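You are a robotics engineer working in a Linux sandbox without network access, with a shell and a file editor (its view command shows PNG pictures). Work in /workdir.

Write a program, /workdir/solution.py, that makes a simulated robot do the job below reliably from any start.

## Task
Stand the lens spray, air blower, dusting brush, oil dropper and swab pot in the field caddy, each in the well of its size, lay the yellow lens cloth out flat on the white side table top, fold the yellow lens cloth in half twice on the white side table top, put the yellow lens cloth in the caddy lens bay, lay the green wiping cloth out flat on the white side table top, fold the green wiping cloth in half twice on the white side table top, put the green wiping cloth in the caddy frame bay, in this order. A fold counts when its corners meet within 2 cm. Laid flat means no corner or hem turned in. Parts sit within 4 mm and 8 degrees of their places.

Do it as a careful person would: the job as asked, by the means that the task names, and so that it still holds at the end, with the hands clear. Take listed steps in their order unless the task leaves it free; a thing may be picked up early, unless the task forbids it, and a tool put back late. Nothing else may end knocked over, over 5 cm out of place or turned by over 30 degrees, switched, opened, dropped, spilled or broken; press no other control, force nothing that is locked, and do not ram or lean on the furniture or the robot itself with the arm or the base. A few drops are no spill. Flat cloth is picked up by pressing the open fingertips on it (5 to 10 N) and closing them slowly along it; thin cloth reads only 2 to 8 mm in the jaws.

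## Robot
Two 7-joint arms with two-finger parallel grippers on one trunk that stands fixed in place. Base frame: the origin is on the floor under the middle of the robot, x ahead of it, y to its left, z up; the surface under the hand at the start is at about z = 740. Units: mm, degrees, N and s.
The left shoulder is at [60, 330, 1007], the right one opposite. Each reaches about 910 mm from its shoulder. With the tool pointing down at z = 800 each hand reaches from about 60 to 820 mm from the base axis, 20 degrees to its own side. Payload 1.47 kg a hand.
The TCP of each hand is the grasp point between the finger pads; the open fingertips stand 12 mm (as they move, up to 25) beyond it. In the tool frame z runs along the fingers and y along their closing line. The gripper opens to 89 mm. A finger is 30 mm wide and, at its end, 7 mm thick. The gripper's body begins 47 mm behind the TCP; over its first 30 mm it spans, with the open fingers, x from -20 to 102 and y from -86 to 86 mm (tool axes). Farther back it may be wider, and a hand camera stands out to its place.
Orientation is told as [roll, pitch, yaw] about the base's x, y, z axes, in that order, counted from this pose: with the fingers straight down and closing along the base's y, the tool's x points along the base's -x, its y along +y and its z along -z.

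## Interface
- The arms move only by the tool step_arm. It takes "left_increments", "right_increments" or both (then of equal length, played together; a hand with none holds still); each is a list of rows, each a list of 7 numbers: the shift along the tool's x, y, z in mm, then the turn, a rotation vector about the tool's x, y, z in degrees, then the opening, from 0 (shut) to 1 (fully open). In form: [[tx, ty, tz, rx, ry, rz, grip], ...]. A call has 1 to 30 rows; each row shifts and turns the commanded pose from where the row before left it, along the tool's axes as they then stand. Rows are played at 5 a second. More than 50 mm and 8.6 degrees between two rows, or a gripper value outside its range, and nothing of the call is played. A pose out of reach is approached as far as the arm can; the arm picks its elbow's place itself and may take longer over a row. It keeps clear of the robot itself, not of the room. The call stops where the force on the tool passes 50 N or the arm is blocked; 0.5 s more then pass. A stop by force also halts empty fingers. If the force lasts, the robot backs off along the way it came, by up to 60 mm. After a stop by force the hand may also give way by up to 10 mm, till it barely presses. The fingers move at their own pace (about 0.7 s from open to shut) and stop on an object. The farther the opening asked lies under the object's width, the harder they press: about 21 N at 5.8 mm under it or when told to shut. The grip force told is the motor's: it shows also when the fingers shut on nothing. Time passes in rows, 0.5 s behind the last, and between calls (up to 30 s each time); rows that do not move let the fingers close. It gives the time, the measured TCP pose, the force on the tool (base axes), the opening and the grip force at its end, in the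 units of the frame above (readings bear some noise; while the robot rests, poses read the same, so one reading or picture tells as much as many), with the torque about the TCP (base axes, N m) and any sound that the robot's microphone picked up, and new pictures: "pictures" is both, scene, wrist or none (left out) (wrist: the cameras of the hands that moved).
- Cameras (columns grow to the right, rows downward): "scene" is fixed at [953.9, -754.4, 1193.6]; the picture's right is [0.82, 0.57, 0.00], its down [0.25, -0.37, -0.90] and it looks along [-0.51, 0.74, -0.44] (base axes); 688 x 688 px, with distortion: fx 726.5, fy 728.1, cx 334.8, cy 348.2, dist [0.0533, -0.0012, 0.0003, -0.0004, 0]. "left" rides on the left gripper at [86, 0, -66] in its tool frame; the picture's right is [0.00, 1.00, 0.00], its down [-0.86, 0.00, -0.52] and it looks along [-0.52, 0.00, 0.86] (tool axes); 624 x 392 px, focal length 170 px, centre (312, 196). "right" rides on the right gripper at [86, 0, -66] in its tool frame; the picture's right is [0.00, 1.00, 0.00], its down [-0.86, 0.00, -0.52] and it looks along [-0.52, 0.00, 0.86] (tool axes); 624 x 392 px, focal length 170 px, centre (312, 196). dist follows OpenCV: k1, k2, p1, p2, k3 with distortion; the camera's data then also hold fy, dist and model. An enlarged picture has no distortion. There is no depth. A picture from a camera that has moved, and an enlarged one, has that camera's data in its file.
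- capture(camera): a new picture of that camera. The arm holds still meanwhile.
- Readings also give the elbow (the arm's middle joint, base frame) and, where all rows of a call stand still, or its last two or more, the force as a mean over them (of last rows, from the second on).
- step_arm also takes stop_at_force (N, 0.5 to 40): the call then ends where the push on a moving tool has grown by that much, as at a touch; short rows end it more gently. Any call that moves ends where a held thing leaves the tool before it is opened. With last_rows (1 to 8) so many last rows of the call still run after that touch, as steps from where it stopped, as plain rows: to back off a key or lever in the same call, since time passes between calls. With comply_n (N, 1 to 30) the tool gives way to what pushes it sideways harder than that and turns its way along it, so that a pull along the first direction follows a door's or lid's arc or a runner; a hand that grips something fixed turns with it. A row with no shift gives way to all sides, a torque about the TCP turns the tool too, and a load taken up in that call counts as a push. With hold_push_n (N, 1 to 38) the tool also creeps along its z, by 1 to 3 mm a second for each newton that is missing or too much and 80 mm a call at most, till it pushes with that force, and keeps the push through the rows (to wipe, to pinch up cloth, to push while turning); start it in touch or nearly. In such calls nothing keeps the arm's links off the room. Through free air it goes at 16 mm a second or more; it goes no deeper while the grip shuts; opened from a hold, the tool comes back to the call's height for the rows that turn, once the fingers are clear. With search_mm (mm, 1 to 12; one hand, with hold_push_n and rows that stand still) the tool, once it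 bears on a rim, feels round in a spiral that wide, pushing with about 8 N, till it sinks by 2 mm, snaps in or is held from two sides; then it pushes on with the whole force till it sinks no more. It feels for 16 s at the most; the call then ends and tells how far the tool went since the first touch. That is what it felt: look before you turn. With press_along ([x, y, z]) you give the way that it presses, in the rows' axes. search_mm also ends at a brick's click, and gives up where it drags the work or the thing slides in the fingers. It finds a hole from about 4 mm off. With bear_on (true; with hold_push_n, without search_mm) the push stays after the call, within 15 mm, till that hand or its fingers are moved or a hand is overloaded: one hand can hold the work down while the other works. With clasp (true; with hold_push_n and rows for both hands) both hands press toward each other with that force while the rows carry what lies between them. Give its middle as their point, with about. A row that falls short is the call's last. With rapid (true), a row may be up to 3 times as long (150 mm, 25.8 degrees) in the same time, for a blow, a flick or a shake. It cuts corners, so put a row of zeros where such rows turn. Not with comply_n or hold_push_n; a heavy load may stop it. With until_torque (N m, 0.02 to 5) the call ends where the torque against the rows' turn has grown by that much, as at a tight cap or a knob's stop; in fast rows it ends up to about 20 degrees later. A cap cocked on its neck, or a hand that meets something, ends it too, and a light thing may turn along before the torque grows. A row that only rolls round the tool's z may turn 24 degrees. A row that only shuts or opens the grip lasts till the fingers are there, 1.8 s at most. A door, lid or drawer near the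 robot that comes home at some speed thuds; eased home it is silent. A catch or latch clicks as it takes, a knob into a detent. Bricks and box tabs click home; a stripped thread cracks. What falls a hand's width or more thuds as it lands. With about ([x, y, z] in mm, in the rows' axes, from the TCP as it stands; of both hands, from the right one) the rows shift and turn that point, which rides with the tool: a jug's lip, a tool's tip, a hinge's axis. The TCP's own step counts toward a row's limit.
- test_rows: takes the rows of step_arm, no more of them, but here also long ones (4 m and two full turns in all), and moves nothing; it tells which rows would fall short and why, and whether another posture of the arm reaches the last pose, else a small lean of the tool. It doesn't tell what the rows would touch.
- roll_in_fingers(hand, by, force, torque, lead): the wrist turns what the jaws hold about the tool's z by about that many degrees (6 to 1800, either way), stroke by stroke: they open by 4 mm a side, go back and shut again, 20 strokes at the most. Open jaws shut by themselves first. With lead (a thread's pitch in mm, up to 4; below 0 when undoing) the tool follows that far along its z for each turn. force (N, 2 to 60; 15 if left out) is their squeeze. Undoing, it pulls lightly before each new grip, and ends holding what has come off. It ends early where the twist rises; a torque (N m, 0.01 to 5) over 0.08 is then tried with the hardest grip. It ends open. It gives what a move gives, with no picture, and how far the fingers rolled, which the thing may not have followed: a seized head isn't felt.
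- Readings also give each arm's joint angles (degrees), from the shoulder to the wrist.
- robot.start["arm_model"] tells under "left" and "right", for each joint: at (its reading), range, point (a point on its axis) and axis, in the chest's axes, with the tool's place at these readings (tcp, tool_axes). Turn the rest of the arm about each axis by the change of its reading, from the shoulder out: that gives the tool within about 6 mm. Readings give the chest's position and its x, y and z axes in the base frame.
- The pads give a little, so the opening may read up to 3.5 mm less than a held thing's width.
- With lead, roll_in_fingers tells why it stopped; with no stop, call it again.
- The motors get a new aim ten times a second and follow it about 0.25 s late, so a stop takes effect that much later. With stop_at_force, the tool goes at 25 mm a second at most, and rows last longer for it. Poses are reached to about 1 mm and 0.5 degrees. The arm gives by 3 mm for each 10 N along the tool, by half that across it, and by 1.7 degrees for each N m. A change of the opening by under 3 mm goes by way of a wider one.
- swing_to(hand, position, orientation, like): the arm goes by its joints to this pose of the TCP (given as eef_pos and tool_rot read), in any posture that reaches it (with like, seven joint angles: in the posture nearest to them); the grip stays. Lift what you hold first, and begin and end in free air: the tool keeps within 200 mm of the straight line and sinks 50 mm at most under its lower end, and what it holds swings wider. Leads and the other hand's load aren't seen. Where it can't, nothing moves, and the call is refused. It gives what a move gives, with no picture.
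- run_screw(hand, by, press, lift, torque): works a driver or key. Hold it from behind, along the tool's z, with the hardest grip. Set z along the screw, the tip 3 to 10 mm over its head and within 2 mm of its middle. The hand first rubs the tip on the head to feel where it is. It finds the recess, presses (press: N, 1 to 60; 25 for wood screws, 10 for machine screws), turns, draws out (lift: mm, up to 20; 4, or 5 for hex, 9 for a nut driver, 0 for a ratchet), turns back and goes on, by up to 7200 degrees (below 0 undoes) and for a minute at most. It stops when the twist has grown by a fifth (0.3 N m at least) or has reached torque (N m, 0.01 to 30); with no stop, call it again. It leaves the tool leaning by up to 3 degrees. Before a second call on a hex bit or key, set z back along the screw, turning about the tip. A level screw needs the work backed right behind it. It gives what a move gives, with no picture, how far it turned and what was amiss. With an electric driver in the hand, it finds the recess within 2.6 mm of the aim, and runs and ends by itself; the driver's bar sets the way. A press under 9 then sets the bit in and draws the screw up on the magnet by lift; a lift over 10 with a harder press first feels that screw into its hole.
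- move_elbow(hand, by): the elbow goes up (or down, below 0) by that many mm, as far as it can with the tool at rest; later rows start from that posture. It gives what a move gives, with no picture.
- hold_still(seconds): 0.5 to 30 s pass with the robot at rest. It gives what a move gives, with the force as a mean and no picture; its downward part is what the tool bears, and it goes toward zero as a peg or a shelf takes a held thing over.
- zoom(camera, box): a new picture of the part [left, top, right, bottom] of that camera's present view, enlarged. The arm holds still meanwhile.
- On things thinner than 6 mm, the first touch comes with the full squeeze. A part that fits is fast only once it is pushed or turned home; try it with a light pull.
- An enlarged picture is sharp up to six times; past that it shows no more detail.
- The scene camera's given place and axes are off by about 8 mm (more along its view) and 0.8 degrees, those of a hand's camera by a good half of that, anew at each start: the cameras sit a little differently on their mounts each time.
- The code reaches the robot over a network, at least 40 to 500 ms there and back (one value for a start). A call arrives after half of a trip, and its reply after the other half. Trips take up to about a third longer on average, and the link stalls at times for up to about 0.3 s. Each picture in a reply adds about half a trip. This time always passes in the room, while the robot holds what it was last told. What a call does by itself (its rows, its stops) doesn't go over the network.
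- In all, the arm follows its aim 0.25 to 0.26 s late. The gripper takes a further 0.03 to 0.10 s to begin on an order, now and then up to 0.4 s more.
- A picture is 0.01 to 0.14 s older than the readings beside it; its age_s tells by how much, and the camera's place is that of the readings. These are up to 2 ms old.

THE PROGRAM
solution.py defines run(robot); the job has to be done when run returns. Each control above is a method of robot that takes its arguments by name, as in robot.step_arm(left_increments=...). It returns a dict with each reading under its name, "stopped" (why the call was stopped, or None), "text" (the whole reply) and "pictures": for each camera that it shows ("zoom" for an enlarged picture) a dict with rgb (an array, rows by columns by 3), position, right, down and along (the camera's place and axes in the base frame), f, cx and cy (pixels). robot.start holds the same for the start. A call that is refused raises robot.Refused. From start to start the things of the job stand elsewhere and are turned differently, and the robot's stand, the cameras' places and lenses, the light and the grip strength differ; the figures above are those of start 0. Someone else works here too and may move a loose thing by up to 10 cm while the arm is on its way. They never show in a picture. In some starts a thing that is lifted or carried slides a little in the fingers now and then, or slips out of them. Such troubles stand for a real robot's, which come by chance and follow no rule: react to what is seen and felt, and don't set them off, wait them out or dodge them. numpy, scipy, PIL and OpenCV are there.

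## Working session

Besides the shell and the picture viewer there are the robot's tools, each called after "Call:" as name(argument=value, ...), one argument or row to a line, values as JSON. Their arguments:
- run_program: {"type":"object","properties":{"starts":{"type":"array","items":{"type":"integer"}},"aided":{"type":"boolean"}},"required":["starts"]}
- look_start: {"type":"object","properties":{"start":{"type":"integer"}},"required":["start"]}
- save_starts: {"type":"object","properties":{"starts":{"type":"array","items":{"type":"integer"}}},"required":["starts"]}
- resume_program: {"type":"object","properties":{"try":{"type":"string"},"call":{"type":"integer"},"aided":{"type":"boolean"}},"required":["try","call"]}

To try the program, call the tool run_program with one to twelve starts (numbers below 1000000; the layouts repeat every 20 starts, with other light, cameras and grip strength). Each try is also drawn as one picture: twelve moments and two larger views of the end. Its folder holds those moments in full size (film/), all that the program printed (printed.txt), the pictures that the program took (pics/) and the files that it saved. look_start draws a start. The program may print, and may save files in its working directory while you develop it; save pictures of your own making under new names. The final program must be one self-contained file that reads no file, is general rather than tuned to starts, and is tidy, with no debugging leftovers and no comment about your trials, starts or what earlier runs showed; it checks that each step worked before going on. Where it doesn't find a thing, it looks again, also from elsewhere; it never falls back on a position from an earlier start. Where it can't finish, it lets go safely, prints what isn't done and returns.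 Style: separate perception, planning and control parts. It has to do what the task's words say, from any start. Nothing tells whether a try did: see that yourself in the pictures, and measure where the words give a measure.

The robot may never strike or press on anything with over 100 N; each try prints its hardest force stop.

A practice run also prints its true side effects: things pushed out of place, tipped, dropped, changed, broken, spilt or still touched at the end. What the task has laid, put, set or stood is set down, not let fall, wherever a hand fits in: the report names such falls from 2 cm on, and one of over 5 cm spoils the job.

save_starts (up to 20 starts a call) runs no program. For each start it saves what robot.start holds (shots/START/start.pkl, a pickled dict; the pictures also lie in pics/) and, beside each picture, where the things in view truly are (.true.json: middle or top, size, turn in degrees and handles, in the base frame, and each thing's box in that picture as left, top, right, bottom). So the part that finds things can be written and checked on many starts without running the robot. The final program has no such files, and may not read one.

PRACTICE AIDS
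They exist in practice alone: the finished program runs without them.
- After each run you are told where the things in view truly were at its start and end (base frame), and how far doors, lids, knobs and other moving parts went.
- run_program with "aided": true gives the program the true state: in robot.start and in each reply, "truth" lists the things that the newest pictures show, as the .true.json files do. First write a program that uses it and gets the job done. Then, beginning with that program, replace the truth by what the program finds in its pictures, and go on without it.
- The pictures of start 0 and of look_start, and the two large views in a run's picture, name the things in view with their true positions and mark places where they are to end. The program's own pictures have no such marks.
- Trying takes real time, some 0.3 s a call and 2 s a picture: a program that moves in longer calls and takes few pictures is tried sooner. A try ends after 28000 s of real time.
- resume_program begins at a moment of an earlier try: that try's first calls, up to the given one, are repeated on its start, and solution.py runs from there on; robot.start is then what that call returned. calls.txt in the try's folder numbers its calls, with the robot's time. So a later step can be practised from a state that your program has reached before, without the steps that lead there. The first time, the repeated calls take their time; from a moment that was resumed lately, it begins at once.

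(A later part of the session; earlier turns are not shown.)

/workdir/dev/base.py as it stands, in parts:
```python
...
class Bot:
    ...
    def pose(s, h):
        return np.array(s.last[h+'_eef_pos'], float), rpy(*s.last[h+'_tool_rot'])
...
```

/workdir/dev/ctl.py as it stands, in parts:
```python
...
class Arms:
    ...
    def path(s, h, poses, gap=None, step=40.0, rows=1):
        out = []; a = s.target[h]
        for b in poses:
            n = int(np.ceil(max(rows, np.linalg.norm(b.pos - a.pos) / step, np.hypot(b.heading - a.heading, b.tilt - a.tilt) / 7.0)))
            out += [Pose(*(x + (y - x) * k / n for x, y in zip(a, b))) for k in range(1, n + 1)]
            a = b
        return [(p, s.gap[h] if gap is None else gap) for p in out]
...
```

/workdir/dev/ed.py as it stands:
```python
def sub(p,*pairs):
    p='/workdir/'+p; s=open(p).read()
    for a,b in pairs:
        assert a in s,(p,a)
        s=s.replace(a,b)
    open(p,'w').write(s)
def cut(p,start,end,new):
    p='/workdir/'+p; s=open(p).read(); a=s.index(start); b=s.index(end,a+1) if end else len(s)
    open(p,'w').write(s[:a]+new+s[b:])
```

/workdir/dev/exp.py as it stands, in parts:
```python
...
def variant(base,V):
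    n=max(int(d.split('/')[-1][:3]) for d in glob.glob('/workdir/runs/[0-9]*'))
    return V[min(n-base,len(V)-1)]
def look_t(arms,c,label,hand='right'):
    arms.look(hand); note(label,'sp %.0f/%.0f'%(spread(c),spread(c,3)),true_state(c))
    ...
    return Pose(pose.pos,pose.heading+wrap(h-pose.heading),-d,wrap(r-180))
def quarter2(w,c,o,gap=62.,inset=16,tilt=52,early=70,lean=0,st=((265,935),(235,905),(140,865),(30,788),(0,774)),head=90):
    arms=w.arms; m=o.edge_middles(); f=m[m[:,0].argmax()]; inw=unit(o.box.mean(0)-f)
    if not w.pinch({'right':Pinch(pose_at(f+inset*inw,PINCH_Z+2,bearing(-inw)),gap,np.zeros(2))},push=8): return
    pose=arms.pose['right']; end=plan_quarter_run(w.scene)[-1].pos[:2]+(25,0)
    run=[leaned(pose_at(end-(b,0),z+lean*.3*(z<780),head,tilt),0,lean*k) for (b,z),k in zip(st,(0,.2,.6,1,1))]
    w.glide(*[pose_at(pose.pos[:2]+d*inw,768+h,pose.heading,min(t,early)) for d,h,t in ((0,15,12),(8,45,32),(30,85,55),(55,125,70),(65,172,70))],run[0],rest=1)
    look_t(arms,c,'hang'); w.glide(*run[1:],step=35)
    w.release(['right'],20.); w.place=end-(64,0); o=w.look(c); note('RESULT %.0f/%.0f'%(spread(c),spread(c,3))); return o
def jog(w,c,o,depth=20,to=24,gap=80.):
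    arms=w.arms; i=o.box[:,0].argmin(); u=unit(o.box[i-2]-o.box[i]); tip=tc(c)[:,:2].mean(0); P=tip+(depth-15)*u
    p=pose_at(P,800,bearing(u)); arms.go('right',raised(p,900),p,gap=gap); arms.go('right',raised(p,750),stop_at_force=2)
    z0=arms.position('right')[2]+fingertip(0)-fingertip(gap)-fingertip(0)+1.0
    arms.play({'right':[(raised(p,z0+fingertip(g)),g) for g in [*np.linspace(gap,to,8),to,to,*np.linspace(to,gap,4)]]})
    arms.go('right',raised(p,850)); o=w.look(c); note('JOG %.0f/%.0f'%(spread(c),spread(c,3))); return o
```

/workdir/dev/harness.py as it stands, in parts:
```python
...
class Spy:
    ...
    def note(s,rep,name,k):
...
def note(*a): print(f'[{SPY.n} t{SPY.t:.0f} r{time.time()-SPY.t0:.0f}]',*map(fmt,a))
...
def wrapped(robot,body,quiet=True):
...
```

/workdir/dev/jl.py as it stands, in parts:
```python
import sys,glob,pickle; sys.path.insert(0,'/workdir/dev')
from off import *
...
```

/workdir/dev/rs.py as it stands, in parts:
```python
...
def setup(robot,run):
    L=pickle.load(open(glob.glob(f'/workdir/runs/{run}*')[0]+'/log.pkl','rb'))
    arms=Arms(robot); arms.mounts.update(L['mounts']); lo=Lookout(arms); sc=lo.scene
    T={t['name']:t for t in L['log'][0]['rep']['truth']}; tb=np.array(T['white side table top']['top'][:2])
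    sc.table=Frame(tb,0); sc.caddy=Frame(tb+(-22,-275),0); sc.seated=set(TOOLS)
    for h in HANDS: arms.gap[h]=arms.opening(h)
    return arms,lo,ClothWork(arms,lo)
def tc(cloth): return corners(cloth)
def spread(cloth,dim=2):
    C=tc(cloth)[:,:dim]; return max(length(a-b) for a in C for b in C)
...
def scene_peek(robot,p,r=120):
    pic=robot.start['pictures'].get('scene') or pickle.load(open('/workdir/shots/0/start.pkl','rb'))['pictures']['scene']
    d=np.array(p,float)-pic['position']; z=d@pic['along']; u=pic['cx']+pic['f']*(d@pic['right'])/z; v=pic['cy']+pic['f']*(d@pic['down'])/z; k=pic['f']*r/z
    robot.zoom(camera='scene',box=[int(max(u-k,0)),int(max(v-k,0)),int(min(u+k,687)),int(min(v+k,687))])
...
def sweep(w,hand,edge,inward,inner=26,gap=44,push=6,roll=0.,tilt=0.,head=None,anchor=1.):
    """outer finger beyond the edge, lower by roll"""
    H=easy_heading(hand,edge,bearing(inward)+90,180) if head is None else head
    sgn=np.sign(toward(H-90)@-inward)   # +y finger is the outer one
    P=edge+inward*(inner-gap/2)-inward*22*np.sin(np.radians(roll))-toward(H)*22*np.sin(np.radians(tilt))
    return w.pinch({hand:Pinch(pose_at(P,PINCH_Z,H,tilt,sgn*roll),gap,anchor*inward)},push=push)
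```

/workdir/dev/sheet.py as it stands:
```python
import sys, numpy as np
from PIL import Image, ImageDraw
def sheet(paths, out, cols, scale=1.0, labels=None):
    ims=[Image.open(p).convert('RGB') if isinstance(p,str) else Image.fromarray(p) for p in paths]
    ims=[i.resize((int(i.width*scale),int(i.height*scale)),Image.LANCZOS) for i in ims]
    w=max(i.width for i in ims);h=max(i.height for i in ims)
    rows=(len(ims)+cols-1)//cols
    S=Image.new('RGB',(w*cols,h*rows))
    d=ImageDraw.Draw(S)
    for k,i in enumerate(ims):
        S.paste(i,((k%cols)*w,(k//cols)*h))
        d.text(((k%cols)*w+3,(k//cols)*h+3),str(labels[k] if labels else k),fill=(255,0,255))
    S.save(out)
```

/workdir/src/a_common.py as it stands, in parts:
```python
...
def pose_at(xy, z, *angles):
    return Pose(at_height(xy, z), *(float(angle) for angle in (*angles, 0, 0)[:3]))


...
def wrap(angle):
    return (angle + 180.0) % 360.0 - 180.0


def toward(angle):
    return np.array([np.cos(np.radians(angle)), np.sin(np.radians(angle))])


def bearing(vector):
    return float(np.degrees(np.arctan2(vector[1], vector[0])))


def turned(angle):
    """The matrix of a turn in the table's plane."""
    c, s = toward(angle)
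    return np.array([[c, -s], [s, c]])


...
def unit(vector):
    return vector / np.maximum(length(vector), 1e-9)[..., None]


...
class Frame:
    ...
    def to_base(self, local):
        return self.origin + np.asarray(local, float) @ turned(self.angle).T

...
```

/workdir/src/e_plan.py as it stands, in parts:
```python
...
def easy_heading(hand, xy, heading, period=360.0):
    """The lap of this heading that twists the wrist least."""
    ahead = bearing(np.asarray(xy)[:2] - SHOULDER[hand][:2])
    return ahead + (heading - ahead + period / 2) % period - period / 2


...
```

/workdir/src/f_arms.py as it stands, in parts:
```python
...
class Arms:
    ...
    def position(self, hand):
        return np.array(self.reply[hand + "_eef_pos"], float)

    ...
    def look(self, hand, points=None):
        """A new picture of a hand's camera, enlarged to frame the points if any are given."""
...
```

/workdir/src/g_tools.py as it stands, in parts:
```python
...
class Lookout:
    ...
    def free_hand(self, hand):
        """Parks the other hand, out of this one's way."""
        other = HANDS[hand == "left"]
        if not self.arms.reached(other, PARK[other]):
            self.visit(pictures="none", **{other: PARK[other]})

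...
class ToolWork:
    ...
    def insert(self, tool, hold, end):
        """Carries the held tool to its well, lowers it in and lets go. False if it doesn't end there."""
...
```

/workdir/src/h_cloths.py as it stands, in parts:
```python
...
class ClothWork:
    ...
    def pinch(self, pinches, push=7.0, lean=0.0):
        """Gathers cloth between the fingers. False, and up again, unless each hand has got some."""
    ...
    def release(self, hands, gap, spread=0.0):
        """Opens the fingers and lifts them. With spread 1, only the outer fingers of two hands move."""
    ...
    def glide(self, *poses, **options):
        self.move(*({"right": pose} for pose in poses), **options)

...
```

```bash
cd /workdir; for r in 038 039 040; do grep -E '\{|pinched|hang|Error|SEEN|RESULT|JOG|reach' runs/${r}_start100/printed.txt | grep -v '^.2 ' | cut -c1-200; done
```

```text
[0 t240 r0] {}
[7 t257 r28]   pinched ((2.90 [546.1,78.1,766.2]))
[10 t266 r60] hang sp 26/26 open 0.1 top 938.0 [[340,100,768],[351,101,769],[362,94,764],[336,93,769]]
  [11] > right hand out of reach, approached as far as the arm can: row 13 (row 13: the arm is stretched; short by 3.0 mm and 0.0 degrees)
  [14] > right hand out of reach, approached as far as the arm can: row 3 (row 3: the arm is stretched; short by 25.0 mm and 0.0 degrees)
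[19 t284 r88] SEEN yellow 16667 [131.1,133.0] [8.2,6.0,3.8,5.7] open 0.27 top 759.0 [[460,93,741],[464,97,741],[464,90,741],[464,80,741]]
[19 t284 r88] RESULT 17/17
  [20] > right hand out of reach, approached as far as the arm can: row 8 (row 8: the arm would meet the other arm; short by 12.0 mm and 0.0 degrees)
  [21] > right hand out of reach, approached as far as the arm can: row 1 (row 1: the arm would meet the other arm; short by 38.0 mm and 1.0 degrees)
  [22] > right hand out of reach, approached as far as the arm can: row 1 (row 1: the arm would meet the other arm; short by 47.0 mm and 4.0 degrees)
  [23] > right hand out of reach, approached as far as the arm can: row 1 (row 1: the arm would meet the other arm; short by 36.0 mm and 1.0 degrees)
  [24] > right hand out of reach, approached as far as the arm can: row 1 (row 1: the arm would meet the other arm; short by 12.0 mm and 0.0 degrees)
[25 t290 r93] SEEN yellow 16731 [130.8,132.9] [8.4,6.0,2.5,5.0] open 0.27 top 759.0 [[460,93,741],[464,97,741],[464,90,741],[464,80,741]]
[25 t290 r93] JOG 17/17
[0 t240 r0] {'lean': 45}
[7 t259 r29]   pinched ((3.10 [546.0,78.0,766.2]))
[10 t268 r61] hang sp 36/37 open 0.11 top 936.0 [[333,106,768],[349,96,767],[364,91,763],[328,94,769]]
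  [11] > right hand out of reach, approached as far as the arm can: row 12 (row 12: the arm is stretched; short by 21.0 mm and 3.0 degrees)
[18 t286 r89] SEEN yellow 17045 [133.0,138.3] [17.2,7.2,1.2,9.2] open 0.28 top 757.0 [[393,117,741],[398,104,741],[397,97,741],[392,93,742]]
[18 t286 r89] RESULT 24/24
  [19] > right hand out of reach, approached as far as the arm can: row 8 (row 8: the arm would meet the other arm; short by 27.0 mm and 1.0 degrees)
  [20] > right hand out of reach, approached as far as the arm can: row 1 (row 1: the arm would meet the other arm; short by 40.0 mm and 1.0 degrees)
  [21] > right hand out of reach, approached as far as the arm can: row 1 (row 1: the arm would meet the other arm; short by 47.0 mm and 6.0 degrees)
  [22] > right hand out of reach, approached as far as the arm can: row 1 (row 1: the arm would meet the other arm; short by 43.0 mm and 2.0 degrees)
[24 t293 r96] SEEN yellow 17171 [133.5,138.6] [16.8,7.1,0.0,8.5] open 0.28 top 757.0 [[393,117,741],[398,104,741],[397,97,741],[392,93,742]]
[24 t293 r96] JOG 24/24
[0 t240 r0] {'tilt': 38}
[7 t257 r27]   pinched ((2.80 [546.2,77.7,766.3]))
[10 t266 r59] hang sp 42/42 open 0.11 top 933.0 [[336,76,763],[353,46,773],[367,48,767],[328,61,769]]
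  [11] > right hand out of reach, approached as far as the arm can: row 12 (row 12: the arm is stretched; short by 6.0 mm and 0.0 degrees)
  [14] > right hand out of reach, approached as far as the arm can: row 1 (row 1: the arm is stretched; short by 23.0 mm and 0.0 degrees)
[19 t283 r84] SEEN yellow 16690 [130.3,133.9] [9.5,2.1,3.0,3.7] open 0.27 top 757.0 [[450,65,741],[461,45,744],[458,43,741],[451,55,743]]
[19 t283 r84] RESULT 23/23
  [20] > right hand out of reach, approached as far as the arm can: row 8 (row 8: the arm would meet the other arm; short by 27.0 mm and 1.0 degrees)
  [21] > right hand out of reach, approached as far as the arm can: row 1 (row 1: the arm would meet the other arm; short by 36.0 mm and 1.0 degrees)
  [22] > right hand out of reach, approached as far as the arm can: row 1 (row 1: the arm would meet the other arm; short by 47.0 mm and 4.0 degrees)
  [23] > right hand out of reach, approached as far as the arm can: row 1 (row 1: the arm would meet the other arm; short by 30.0 mm and 1.0 degrees)
  [24] > right hand out of reach, approached as far as the arm can: row 1 (row 1: the arm would meet the other arm; short by 19.0 mm and 0.0 degrees)
[25 t288 r89] SEEN yellow 16658 [130.3,133.7] [9.5,0.0,2.2,3.5] open 0.27 top 757.0 [[450,65,741],[461,45,744],[458,43,741],[451,55,743]]
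[25 t288 r89] JOG 23/23
```

```bash
cd /workdir; python3 - <<'E'
import sys; sys.path.insert(0,'/workdir/dev')
from ed import *
sub('dev/exp.py',("    p=pose_at(P,800,bearing(u)); arms.go","    w.lookout.free_hand('right'); p=pose_at(P,800,bearing(u)); arms.go"),
("pos[:2]+(25,0)\n","pos[:2]+(-5,0)\n"),("((265,935),(235,905),(140,865),(30,788),(0,774))","((245,935),(220,905),(135,865),(30,788),(0,774))"))
E
cat >> dev/exp.py <<'E'
def flank(w,c,o,side=-1,inner=34,gap=50,roll=1.5,push=5,way=180):
    arms=w.arms; i=o.box[:,0].argmax(); j=max(((i+1)%4,(i-1)%4),key=lambda k:side*o.box[k][1]); e=(o.box[i]+o.box[j])/2; u=unit(o.box.mean(0)-e)
    near=o.rim[abs((o.rim-e)@turned(90)@u)<15]; e=e+u*((near-e)@u).min()
    H=easy_heading('right',e,bearing(u)+90,180)
    if not sweep(w,'right',e,u,inner=inner,gap=gap,push=push,roll=roll,head=H): return
    look_t(arms,c,'pinched'); p=arms.pose['right']; B=w.scene.caddy.to_base(c.bay); H2=easy_heading('right',B,H+way-bearing(-u)); f=toward(way); end=B+40*f
    run=[pose_at(end-b*f,z,H2) for b,z in ((115,925),(112,880),(95,860),(20,795),(0,777))]
    w.glide(pose_at(p.pos[:2]+20*u,820,H),pose_at(p.pos[:2]+70*u,900,H),pose_at(p.pos[:2]+70*u,925,H+.2*(H2-H)),run[0],rest=1)
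    look_t(arms,c,'hang'); scene_peek(arms.robot,arms.position('right')-(0,0,70),120); w.glide(*run[1:],step=30); w.release(['right'],20.); w.place=B; o=w.look(c); note('BAY %.0f/%.0f'%(spread(c),spread(c,3))); return o
E
cat > solution.py <<'E'
import sys; sys.path.insert(0,'/workdir/dev')
from exp import *
def body(robot):
    V,F=variant(41,[(dict(tilt=55),dict(side=-1)),(dict(tilt=60),dict(side=1))]); note(str((V,F)))
    arms,lo,w=setup(robot,'022_start100'); c=CLOTHS[0]; w.place=np.array([500,72.]); o=w.look(c)
    o=quarter2(w,c,o,**V); o=jog(w,c,o); flank(w,c,o,**F)
def run(robot): wrapped(robot,body,quiet=True)
E
cat > dev/res.sh <<'E'
for r in "$@"; do grep -v '^\s*$' /workdir/runs/${r}_*/printed.txt | grep -v -E '^.2 t|taken|release|untwist|END|lean' | cut -c1-190; done; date
E
chmod +x dev/res.sh
```

```text
(no output)
```

Call:
resume_program(
  try="022_start100",
  call=119,
  aided=true,
)

```text
start 100: the program ran to its end; ended at 338 s after 39 calls; force stops 0; side effects: none; picture: runs/041_start100/film.png
truly, at the start (base frame, mm): dusting brush middle [456.0, 71.0, 785.0], turned 96.0 degrees; lens spray middle [407.0, -5.0, 790.0], turned -105.0 degrees; oil dropper middle [397.0, 150.0, 772.0], turned -116.0 degrees; air blower middle [592.0, 2.0, 799.0], turned -49.0 degrees; swab pot middle [536.0, 107.0, 780.0], turned -38.0 degrees; yellow lens cloth middle [467.0, 313.0, 755.0], its own corners [[390.0, 346.0, 741.0], [441.0, 320.0, 741.0], [547.0, 216.0, 741.0], [405.0, 313.0, 760.0]], 27% lying open; white side table top top [610.0, 98.0, 740.0], turned -90.0 degrees; caddy lens bay top [444.0, -177.0, 744.0], turned -90.0 degrees; green wiping cloth middle [615.0, 322.0, 757.0], its own corners [[648.0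, 371.0, 741.0], [671.0, 303.0, 742.0], [655.0, 305.0, 780.0], [521.0, 347.0, 741.0]], 26% lying open; caddy frame bay top [609.0, -177.0, 744.0], turned -90.0 degrees; field caddy middle [588.0, -177.0, 757.0], turned -90.0 degrees; green key cap middle [383.0, -365.0, 775.0], turned -90.0 degrees; stub aerial middle [545.0, -349.0, 795.0], turned -90.0 degrees; round cell middle [433.0, -415.0, 781.0], turned -90.0 degrees; red key cap middle [383.0, -415.0, 775.0], turned -90.0 degrees; stub aerial middle [545.0, -393.0, 795.0], turned -90.0 degrees
truly, at the end (base frame, mm): dusting brush middle [717.0, -117.0, 789.0], turned 55.0 degrees; lens spray middle [717.0, -178.0, 793.0], turned -136.0 degrees; oil dropper middle [716.0, -237.0, 776.0], turned -163.0 degrees; air blower middle [781.0, -135.0, 803.0], turned -66.0 degrees; swab pot middle [780.0, -220.0, 784.0], turned -86.0 degrees; yellow lens cloth middle [451.0, -174.0, 749.0], its own corners [[520.0, -122.0, 746.0], [515.0, -114.0, 745.0], [500.0, -106.0, 745.0], [505.0, -118.0, 748.0]], 25% lying open; white side table top top [610.0, 98.0, 740.0], turned -90.0 degrees; caddy lens bay top [444.0, -177.0, 744.0], turned -90.0 degrees; green wiping cloth middle [615.0, 322.0, 757.0], its own corners [[648.0, 371.0, 741.0], [671.0, 303.0, 742.0], [655.0, 305.0, 780.0], [521.0, 347.0, 741.0]], 26% lying open; caddy frame bay top [609.0, -177.0, 744.0], turned -90.0 degrees; green key cap middle [383.0, -365.0, 775.0], turned -90.0 degrees; stub aerial middle [545.0, -349.0, 795.0], turned -90.0 degrees; red key cap middle [383.0, -415.0, 775.0], turned -90.0 degrees; round cell middle [433.0, -415.0, 781.0], turned -90.0 degrees; field caddy middle [588.0, -177.0, 757.0], turned -90.0 degrees; round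 cell middle [485.0, -415.0, 781.0], turned -90.0 degrees
[443,92,741],[447,87,744]]
  [33] > taken
[33 t328 r175] hang sp 25/25 open 0.08 top 912.0 [[526,-127,781],[517,-111,785],[511,-107,786],[526,-123,797]]
[35 t331 r192]   release ((2.80 [404.0,-175.3,778.5]))
[39 t338 r208] SEEN yellow 17023 [134.9,141.7] [0.0,5.7,2.0,8.4] open 0.25 top 772.0 [[520,-122,746],[515,-114,745],[500,-106,745],[505,-118,748]]
[39 t338 r208] BAY 26/26
[39 t338 r208] END
```

Call:
resume_program(
  try="022_start100",
  call=119,
  aided=true,
)

```text
start 100: the program ran to its end; ended at 343 s after 40 calls; force stops 0; side effects: none; picture: runs/042_start100/film.png
truly, at the start (base frame, mm): dusting brush middle [456.0, 71.0, 785.0], turned 96.0 degrees; lens spray middle [407.0, -5.0, 790.0], turned -105.0 degrees; oil dropper middle [397.0, 150.0, 772.0], turned -116.0 degrees; air blower middle [592.0, 2.0, 799.0], turned -49.0 degrees; swab pot middle [536.0, 107.0, 780.0], turned -38.0 degrees; yellow lens cloth middle [467.0, 313.0, 755.0], its own corners [[390.0, 346.0, 741.0], [441.0, 320.0, 741.0], [547.0, 216.0, 741.0], [405.0, 313.0, 760.0]], 27% lying open; white side table top top [610.0, 98.0, 740.0], turned -90.0 degrees; caddy lens bay top [444.0, -177.0, 744.0], turned -90.0 degrees; green wiping cloth middle [615.0, 322.0, 757.0], its own corners [[648.0, 371.0, 741.0], [671.0, 303.0, 742.0], [655.0, 305.0, 780.0], [521.0, 347.0, 741.0]], 26% lying open; caddy frame bay top [609.0, -177.0, 744.0], turned -90.0 degrees; field caddy middle [588.0, -177.0, 757.0], turned -90.0 degrees; green key cap middle [383.0, -365.0, 775.0], turned -90.0 degrees; stub aerial middle [545.0, -349.0, 795.0], turned -90.0 degrees; round cell middle [433.0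, -415.0, 781.0], turned -90.0 degrees; red key cap middle [383.0, -415.0, 775.0], turned -90.0 degrees; stub aerial middle [545.0, -393.0, 795.0], turned -90.0 degrees
truly, at the end (base frame, mm): dusting brush middle [717.0, -117.0, 789.0], turned 55.0 degrees; lens spray middle [717.0, -178.0, 793.0], turned -136.0 degrees; oil dropper middle [716.0, -237.0, 776.0], turned -163.0 degrees; air blower middle [781.0, -135.0, 803.0], turned -66.0 degrees; swab pot middle [780.0, -220.0, 784.0], turned -86.0 degrees; yellow lens cloth middle [445.0, -174.0, 749.0], its own corners [[504.0, -244.0, 745.0], [507.0, -223.0, 746.0], [505.0, -226.0, 745.0], [506.0, -232.0, 751.0]], 26% lying open; white side table top top [610.0, 98.0, 740.0], turned -90.0 degrees; caddy lens bay top [444.0, -177.0, 744.0], turned -90.0 degrees; green wiping cloth middle [615.0, 322.0, 757.0], its own corners [[648.0, 371.0, 741.0], [671.0, 303.0, 742.0], [655.0, 305.0, 780.0], [521.0, 347.0, 741.0]], 26% lying open; caddy frame bay top [609.0, -177.0, 744.0], turned -90.0 degrees; green key cap middle [383.0, -365.0, 775.0], turned -90.0 degrees; stub aerial middle [545.0, -349.0, 795.0], turned -90.0 degrees; red key cap middle [383.0, -415.0, 775.0], turned -90.0 degrees; round cell middle [433.0, -415.0, 781.0], turned -90.0 degrees; field caddy middle [588.0, -177.0, 757.0], turned -90.0 degrees; round cell middle [485.0, -415.0, 781.0], turned -90.0 degrees
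21/22 open 0.07 top 923.0 [[534,-240,797],[525,-225,793],[516,-229,792],[536,-232,797]]
[35 t334 r185]   release ((3.20 [403.2,-177.9,776.6]))
[38 t341 r195]   untwist [-28.6,-48.0,50.4,147.7,37.4,61.9,-3.1]
[40 t343 r197] SEEN yellow 17406 [132.3,140.0] [2.8,0.0,3.5,2.8] open 0.26 top 768.0 [[504,-244,745],[507,-223,746],[505,-226,745],[506,-232,751]]
[40 t343 r197] BAY 21/21
[40 t343 r197] END
```

```bash
cd /workdir; dev/res.sh 041 042; python3 - <<'E'
import sys,glob,os; sys.path.insert(0,'/workdir/dev')
from sheet import sheet
f=[x for r in('041','042') for x in sorted(glob.glob(f'/workdir/runs/{r}*/pics/*zoom.png'))[-4:]]
sheet(f,'/workdir/viz/s0.png',4,.55,labels=[os.path.basename(x)[:-4] for x in f])
E
```

```text
[0 t240 r0] ({'tilt': 55}, {'side': -1})
[7 t259 r26]   pinched ((3.20 [546.1,78.3,766.3]))
[10 t268 r64] hang sp 25/25 open 0.1 top 940.0 [[328,113,771],[338,107,770],[348,101,764],[324,107,770]]
[16 t284 r93] SEEN yellow 16559 [131.5,131.5] [11.3,4.9,1.9,5.4] open 0.27 top 760.0 [[449,100,741],[450,93,741],[450,89,741],[447,84,741]]
[16 t284 r93] RESULT 16/16
[24 t307 r123] SEEN yellow 16066 [129.7,131.0] [5.8,2.7,3.8,8.2] open 0.26 top 758.0 [[450,98,746],[447,91,742],[448,88,741],[449,86,743]]
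[24 t307 r123] JOG 12/12
[29 t319 r142]   pinched ((7.70 [557.6,68.9,767.0]))
[30 t319 r143] pinched sp 15/15 open 0.24 top 763.0 [[445,102,745],[443,96,741],[443,92,741],[447,87,744]]
[33 t328 r175] hang sp 25/25 open 0.08 top 912.0 [[526,-127,781],[517,-111,785],[511,-107,786],[526,-123,797]]
[39 t338 r208] SEEN yellow 17023 [134.9,141.7] [0.0,5.7,2.0,8.4] open 0.25 top 772.0 [[520,-122,746],[515,-114,745],[500,-106,745],[505,-118,748]]
[39 t338 r208] BAY 26/26
[0 t240 r0] ({'tilt': 60}, {'side': 1})
[7 t257 r25]   pinched ((3.10 [545.8,77.6,766.2]))
[10 t267 r57] hang sp 44/44 open 0.12 top 936.0 [[313,118,772],[341,100,772],[355,105,767],[312,113,774]]
[16 t283 r82] SEEN yellow 16413 [131.3,133.5] [6.2,5.0,5.2,6.6] open 0.27 top 771.0 [[443,77,749],[453,70,743],[449,80,741],[446,67,746]]
[16 t283 r82] RESULT 13/14
[24 t310 r114] SEEN yellow 15958 [129.8,132.1] [0.0,4.1,4.1,11.6] open 0.26 top 764.0 [[444,80,756],[452,72,744],[449,76,741],[447,70,753]]
[24 t310 r114] JOG 11/16
[29 t324 r138]   pinched ((3.40 [550.4,116.8,766.8]))
[30 t324 r140] pinched sp 11/18 open 0.22 top 768.0 [[443,78,758],[451,70,747],[447,74,741],[448,70,757]]
[33 t331 r169] hang sp 21/22 open 0.07 top 923.0 [[534,-240,797],[525,-225,793],[516,-229,792],[536,-232,797]]
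[40 t343 r197] SEEN yellow 17406 [132.3,140.0] [2.8,0.0,3.5,2.8] open 0.26 top 768.0 [[504,-244,745],[507,-223,746],[505,-226,745],[506,-232,751]]
[40 t343 r197] BAY 21/21
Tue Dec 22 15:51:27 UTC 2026
```

View /workdir/viz/s0.png

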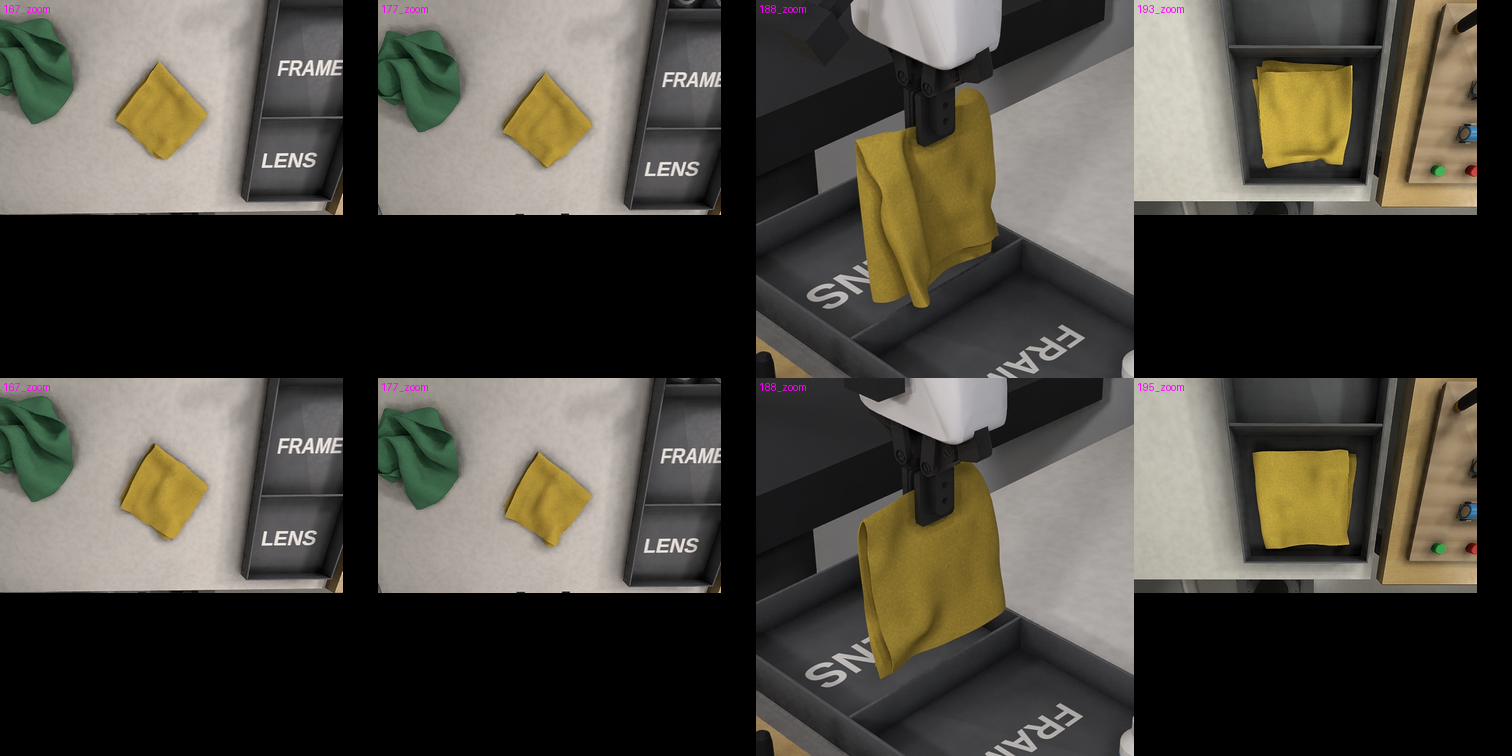

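```bash
cd /workdir; cat >> dev/exp.py <<'E'
def tipcarry(w,c,o,mode='diag',inner=30,gap=48,roll=3.,push=6,cover=20,tilt=0,way=-133,rel=20.):
    arms=w.arms; i=o.box[:,0].argmin(); u=unit(o.box[i-2]-o.box[i]); C=tc(c)[:,:2]; tip=C.mean(0)
    if mode=='diag': H=wrap(bearing(u)-90); ok=sweep(w,'right',tip,u,inner=inner,gap=gap,push=push,roll=roll,head=H)
    if mode=='side': H=bearing(u); ok=w.pinch({'right':Pinch(pose_at(tip+(cover-15)*u,PINCH_Z+4,H),70.,np.zeros(2))},push=4)
    if not ok: return
    look_t(arms,c,'pinched'); p=arms.pose['right']; B=w.scene.caddy.to_base(c.bay); H2=easy_heading('right',B,H+way-bearing(-u)); f=toward(way); end=B+66*f
    run=[pose_at(end-b*f,z,H2,tilt) for b,z in ((170,970),(165,935),(135,895),(20,795),(0,776))]
    w.glide(pose_at(p.pos[:2]+30*u,830,H),pose_at(p.pos[:2]+110*u,945,H),pose_at(p.pos[:2]+110*u,970,H+.2*(H2-H)),run[0],rest=1)
    look_t(arms,c,'hang'); scene_peek(arms.robot,arms.position('right')-(0,0,90),130); w.glide(*run[1:],step=30); w.release(['right'],rel); w.place=B; o=w.look(c); note('BAY %.0f/%.0f'%(spread(c),spread(c,3))); return o
E
cat > solution.py <<'E'
import sys; sys.path.insert(0,'/workdir/dev')
from exp import *
def body(robot):
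    F=variant(43,[dict(mode='diag'),dict(mode='side')]); note(str(F))
    arms,lo,w=setup(robot,'022_start100'); c=CLOTHS[0]; w.place=np.array([530,90.]); o=w.look(c)
    tipcarry(w,c,o,**F)
def run(robot): wrapped(robot,body,quiet=True)
E
cat > dev/last.py <<'E'
import sys,glob,os; sys.path.insert(0,'/workdir/dev')
from sheet import sheet
n=int(sys.argv[1]); f=[x for r in sys.argv[2:] for x in sorted(glob.glob(f'/workdir/runs/{r}*/pics/*zoom.png'))[-n:]]
sheet(f,'/workdir/viz/s0.png',4,.55,labels=[x.split('/')[3][:3]+' '+os.path.basename(x)[:3] for x in f])
E
sed -n 140,146p runs/041_start100/calls.txt | cut -c1-100
```

```text
140 302.3 s step_arm
141 303.4 s step_arm
142 307.0 s step_arm
143 307.1 s zoom
144 310.2 s step_arm
145 313.0 s step_arm
146 314.8 s step_arm
```

Call:
resume_program(
  try="041_start100",
  call=143,
  aided=true,
)

```text
start 100: the program ran to its end; ended at 337 s after 17 calls; force stops 0; side effects: none; picture: runs/043_start100/film.png
truly, at the start (base frame, mm): dusting brush middle [456.0, 71.0, 785.0], turned 96.0 degrees; lens spray middle [407.0, -5.0, 790.0], turned -105.0 degrees; oil dropper middle [397.0, 150.0, 772.0], turned -116.0 degrees; air blower middle [592.0, 2.0, 799.0], turned -49.0 degrees; swab pot middle [536.0, 107.0, 780.0], turned -38.0 degrees; yellow lens cloth middle [467.0, 313.0, 755.0], its own corners [[390.0, 346.0, 741.0], [441.0, 320.0, 741.0], [547.0, 216.0, 741.0], [405.0, 313.0, 760.0]], 27% lying open; white side table top top [610.0, 98.0, 740.0], turned -90.0 degrees; caddy lens bay top [444.0, -177.0, 744.0], turned -90.0 degrees; green wiping cloth middle [615.0, 322.0, 757.0], its own corners [[648.0, 371.0, 741.0], [671.0, 303.0, 742.0], [655.0, 305.0, 780.0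], [521.0, 347.0, 741.0]], 26% lying open; caddy frame bay top [609.0, -177.0, 744.0], turned -90.0 degrees; field caddy middle [588.0, -177.0, 757.0], turned -90.0 degrees; green key cap middle [383.0, -365.0, 775.0], turned -90.0 degrees; stub aerial middle [545.0, -349.0, 795.0], turned -90.0 degrees; round cell middle [433.0, -415.0, 781.0], turned -90.0 degrees; red key cap middle [383.0, -415.0, 775.0], turned -90.0 degrees; stub aerial middle [545.0, -393.0, 795.0], turned -90.0 degrees
truly, at the end (base frame, mm): dusting brush middle [717.0, -117.0, 789.0], turned 55.0 degrees; lens spray middle [717.0, -178.0, 793.0], turned -136.0 degrees; oil dropper middle [716.0, -237.0, 776.0], turned -163.0 degrees; air blower middle [781.0, -135.0, 803.0], turned -66.0 degrees; swab pot middle [780.0, -220.0, 784.0], turned -86.0 degrees; yellow lens cloth middle [446.0, -193.0, 748.0], its own corners [[379.0, -239.0, 757.0], [390.0, -237.0, 744.0], [394.0, -238.0, 749.0], [391.0, -245.0, 746.0]], 27% lying open; white side table top top [610.0, 98.0, 740.0], turned -90.0 degrees; caddy lens bay top [444.0, -177.0, 744.0], turned -90.0 degrees; green wiping cloth middle [615.0, 322.0, 757.0], its own corners [[648.0, 371.0, 741.0], [671.0, 303.0, 742.0], [655.0, 305.0, 780.0], [521.0, 347.0, 741.0]], 26% lying open; caddy frame bay top [609.0, -177.0, 744.0], turned -90.0 degrees; green key cap middle [383.0, -365.0, 775.0], turned -90.0 degrees; stub aerial middle [545.0, -349.0, 795.0], turned -90.0 degrees; red key cap middle [383.0, -415.0, 775.0], turned -90.0 degrees; round cell middle [433.0, -415.0, 781.0], turned -90.0 degrees; field caddy middle [588.0, -177.0, 757.0], turned -90.0 degrees; round cell middle [485.0, -415.0, 781.0], turned -90.0 degrees
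ng sp 16/21 open 0.13 top 959.0 [[512,-98,955],[517,-104,940],[520,-106,942],[523,-110,941]]
[12 t329 r51]   release ((2.60 [399.8,-227.4,773.4]))
[15 t335 r61]   untwist [-5.6,-35.1,31.7,149.6,17.4,53.2,13.2]
[17 t336 r63] SEEN yellow 17692 [138.8,139.3] [13.6,5.9,2.9,9.1] open 0.27 top 763.0 [[379,-239,757],[390,-237,744],[394,-238,749],[391,-245,746]]
[17 t336 r63] BAY 15/17
[17 t336 r63] END
```

Call:
resume_program(
  try="041_start100",
  call=143,
  aided=true,
)

```text
start 100: the program ran to its end; ended at 339 s after 17 calls; force stops 0; side effects: none; picture: runs/044_start100/film.png
truly, at the start (base frame, mm): dusting brush middle [456.0, 71.0, 785.0], turned 96.0 degrees; lens spray middle [407.0, -5.0, 790.0], turned -105.0 degrees; oil dropper middle [397.0, 150.0, 772.0], turned -116.0 degrees; air blower middle [592.0, 2.0, 799.0], turned -49.0 degrees; swab pot middle [536.0, 107.0, 780.0], turned -38.0 degrees; yellow lens cloth middle [467.0, 313.0, 755.0], its own corners [[390.0, 346.0, 741.0], [441.0, 320.0, 741.0], [547.0, 216.0, 741.0], [405.0, 313.0, 760.0]], 27% lying open; white side table top top [610.0, 98.0, 740.0], turned -90.0 degrees; caddy lens bay top [444.0, -177.0, 744.0], turned -90.0 degrees; green wiping cloth middle [615.0, 322.0, 757.0], its own corners [[648.0, 371.0, 741.0], [671.0, 303.0, 742.0], [655.0, 305.0, 780.0], [521.0, 347.0, 741.0]], 26% lying open; caddy frame bay top [609.0, -177.0, 744.0], turned -90.0 degrees; field caddy middle [588.0, -177.0, 757.0], turned -90.0 degrees; green key cap middle [383.0, -365.0, 775.0], turned -90.0 degrees; stub aerial middle [545.0, -349.0, 795.0], turned -90.0 degrees; round cell middle [433.0, -415.0, 781.0], turned -90.0 degrees; red key cap middle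 [383.0, -415.0, 775.0], turned -90.0 degrees; stub aerial middle [545.0, -393.0, 795.0], turned -90.0 degrees
truly, at the end (base frame, mm): dusting brush middle [717.0, -117.0, 789.0], turned 55.0 degrees; lens spray middle [717.0, -178.0, 793.0], turned -136.0 degrees; oil dropper middle [716.0, -237.0, 776.0], turned -163.0 degrees; air blower middle [781.0, -135.0, 803.0], turned -66.0 degrees; swab pot middle [780.0, -220.0, 784.0], turned -86.0 degrees; yellow lens cloth middle [455.0, -172.0, 751.0], its own corners [[397.0, -231.0, 757.0], [403.0, -230.0, 755.0], [404.0, -229.0, 750.0], [397.0, -235.0, 763.0]], 24% lying open; white side table top top [610.0, 98.0, 740.0], turned -90.0 degrees; caddy lens bay top [444.0, -177.0, 744.0], turned -90.0 degrees; green wiping cloth middle [615.0, 322.0, 757.0], its own corners [[648.0, 371.0, 741.0], [671.0, 303.0, 742.0], [655.0, 305.0, 780.0], [521.0, 347.0, 741.0]], 26% lying open; caddy frame bay top [609.0, -177.0, 744.0], turned -90.0 degrees; green key cap middle [383.0, -365.0, 775.0], turned -90.0 degrees; stub aerial middle [545.0, -349.0, 795.0], turned -90.0 degrees; red key cap middle [383.0, -415.0, 775.0], turned -90.0 degrees; round cell middle [433.0, -415.0, 781.0], turned -90.0 degrees; field caddy middle [588.0, -177.0, 757.0], turned -90.0 degrees; round cell middle [485.0, -415.0, 781.0], turned -90.0 degrees
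ang sp 4/12 open 0.14 top 967.0 [[514,-103,950],[514,-104,950],[516,-103,946],[513,-106,957]]
[12 t332 r59]   release ((3.50 [399.0,-227.6,773.8]))
[15 t337 r68]   untwist [-11.1,-37.4,36.6,149.7,22.1,54.0,9.4]
[17 t339 r70] SEEN yellow 15723 [135.0,135.0] [0.0,7.3,0.0,13.1] open 0.24 top 772.0 [[397,-231,757],[403,-230,755],[404,-229,750],[397,-235,763]]
[17 t339 r70] BAY 9/16
[17 t339 r70] END
```

```bash
cd /workdir; dev/res.sh 043 044; python3 dev/last.py 2 043 044
```

```text
[0 t307 r0] {'mode': 'diag'}
[7 t322 r22]   pinched ((2.60 [476.8,94.1,767.3]))
[8 t322 r23] pinched sp 15/21 open 0.24 top 760.0 [[477,100,756],[477,93,741],[478,89,743],[478,85,742]]
[10 t326 r37] hang sp 16/21 open 0.13 top 959.0 [[512,-98,955],[517,-104,940],[520,-106,942],[523,-110,941]]
[17 t336 r63] SEEN yellow 17692 [138.8,139.3] [13.6,5.9,2.9,9.1] open 0.27 top 763.0 [[379,-239,757],[390,-237,744],[394,-238,749],[391,-245,746]]
[17 t336 r63] BAY 15/17
[0 t307 r0] {'mode': 'side'}
[7 t324 r21]   pinched ((3.50 [455.0,92.9,764.8]))
[8 t324 r23] pinched sp 4/12 open 0.22 top 768.0 [[454,94,748],[453,93,747],[454,92,744],[450,92,755]]
[10 t328 r41] hang sp 4/12 open 0.14 top 967.0 [[514,-103,950],[514,-104,950],[516,-103,946],[513,-106,957]]
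[17 t339 r70] SEEN yellow 15723 [135.0,135.0] [0.0,7.3,0.0,13.1] open 0.24 top 772.0 [[397,-231,757],[403,-230,755],[404,-229,750],[397,-235,763]]
[17 t339 r70] BAY 9/16
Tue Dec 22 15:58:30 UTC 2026
```

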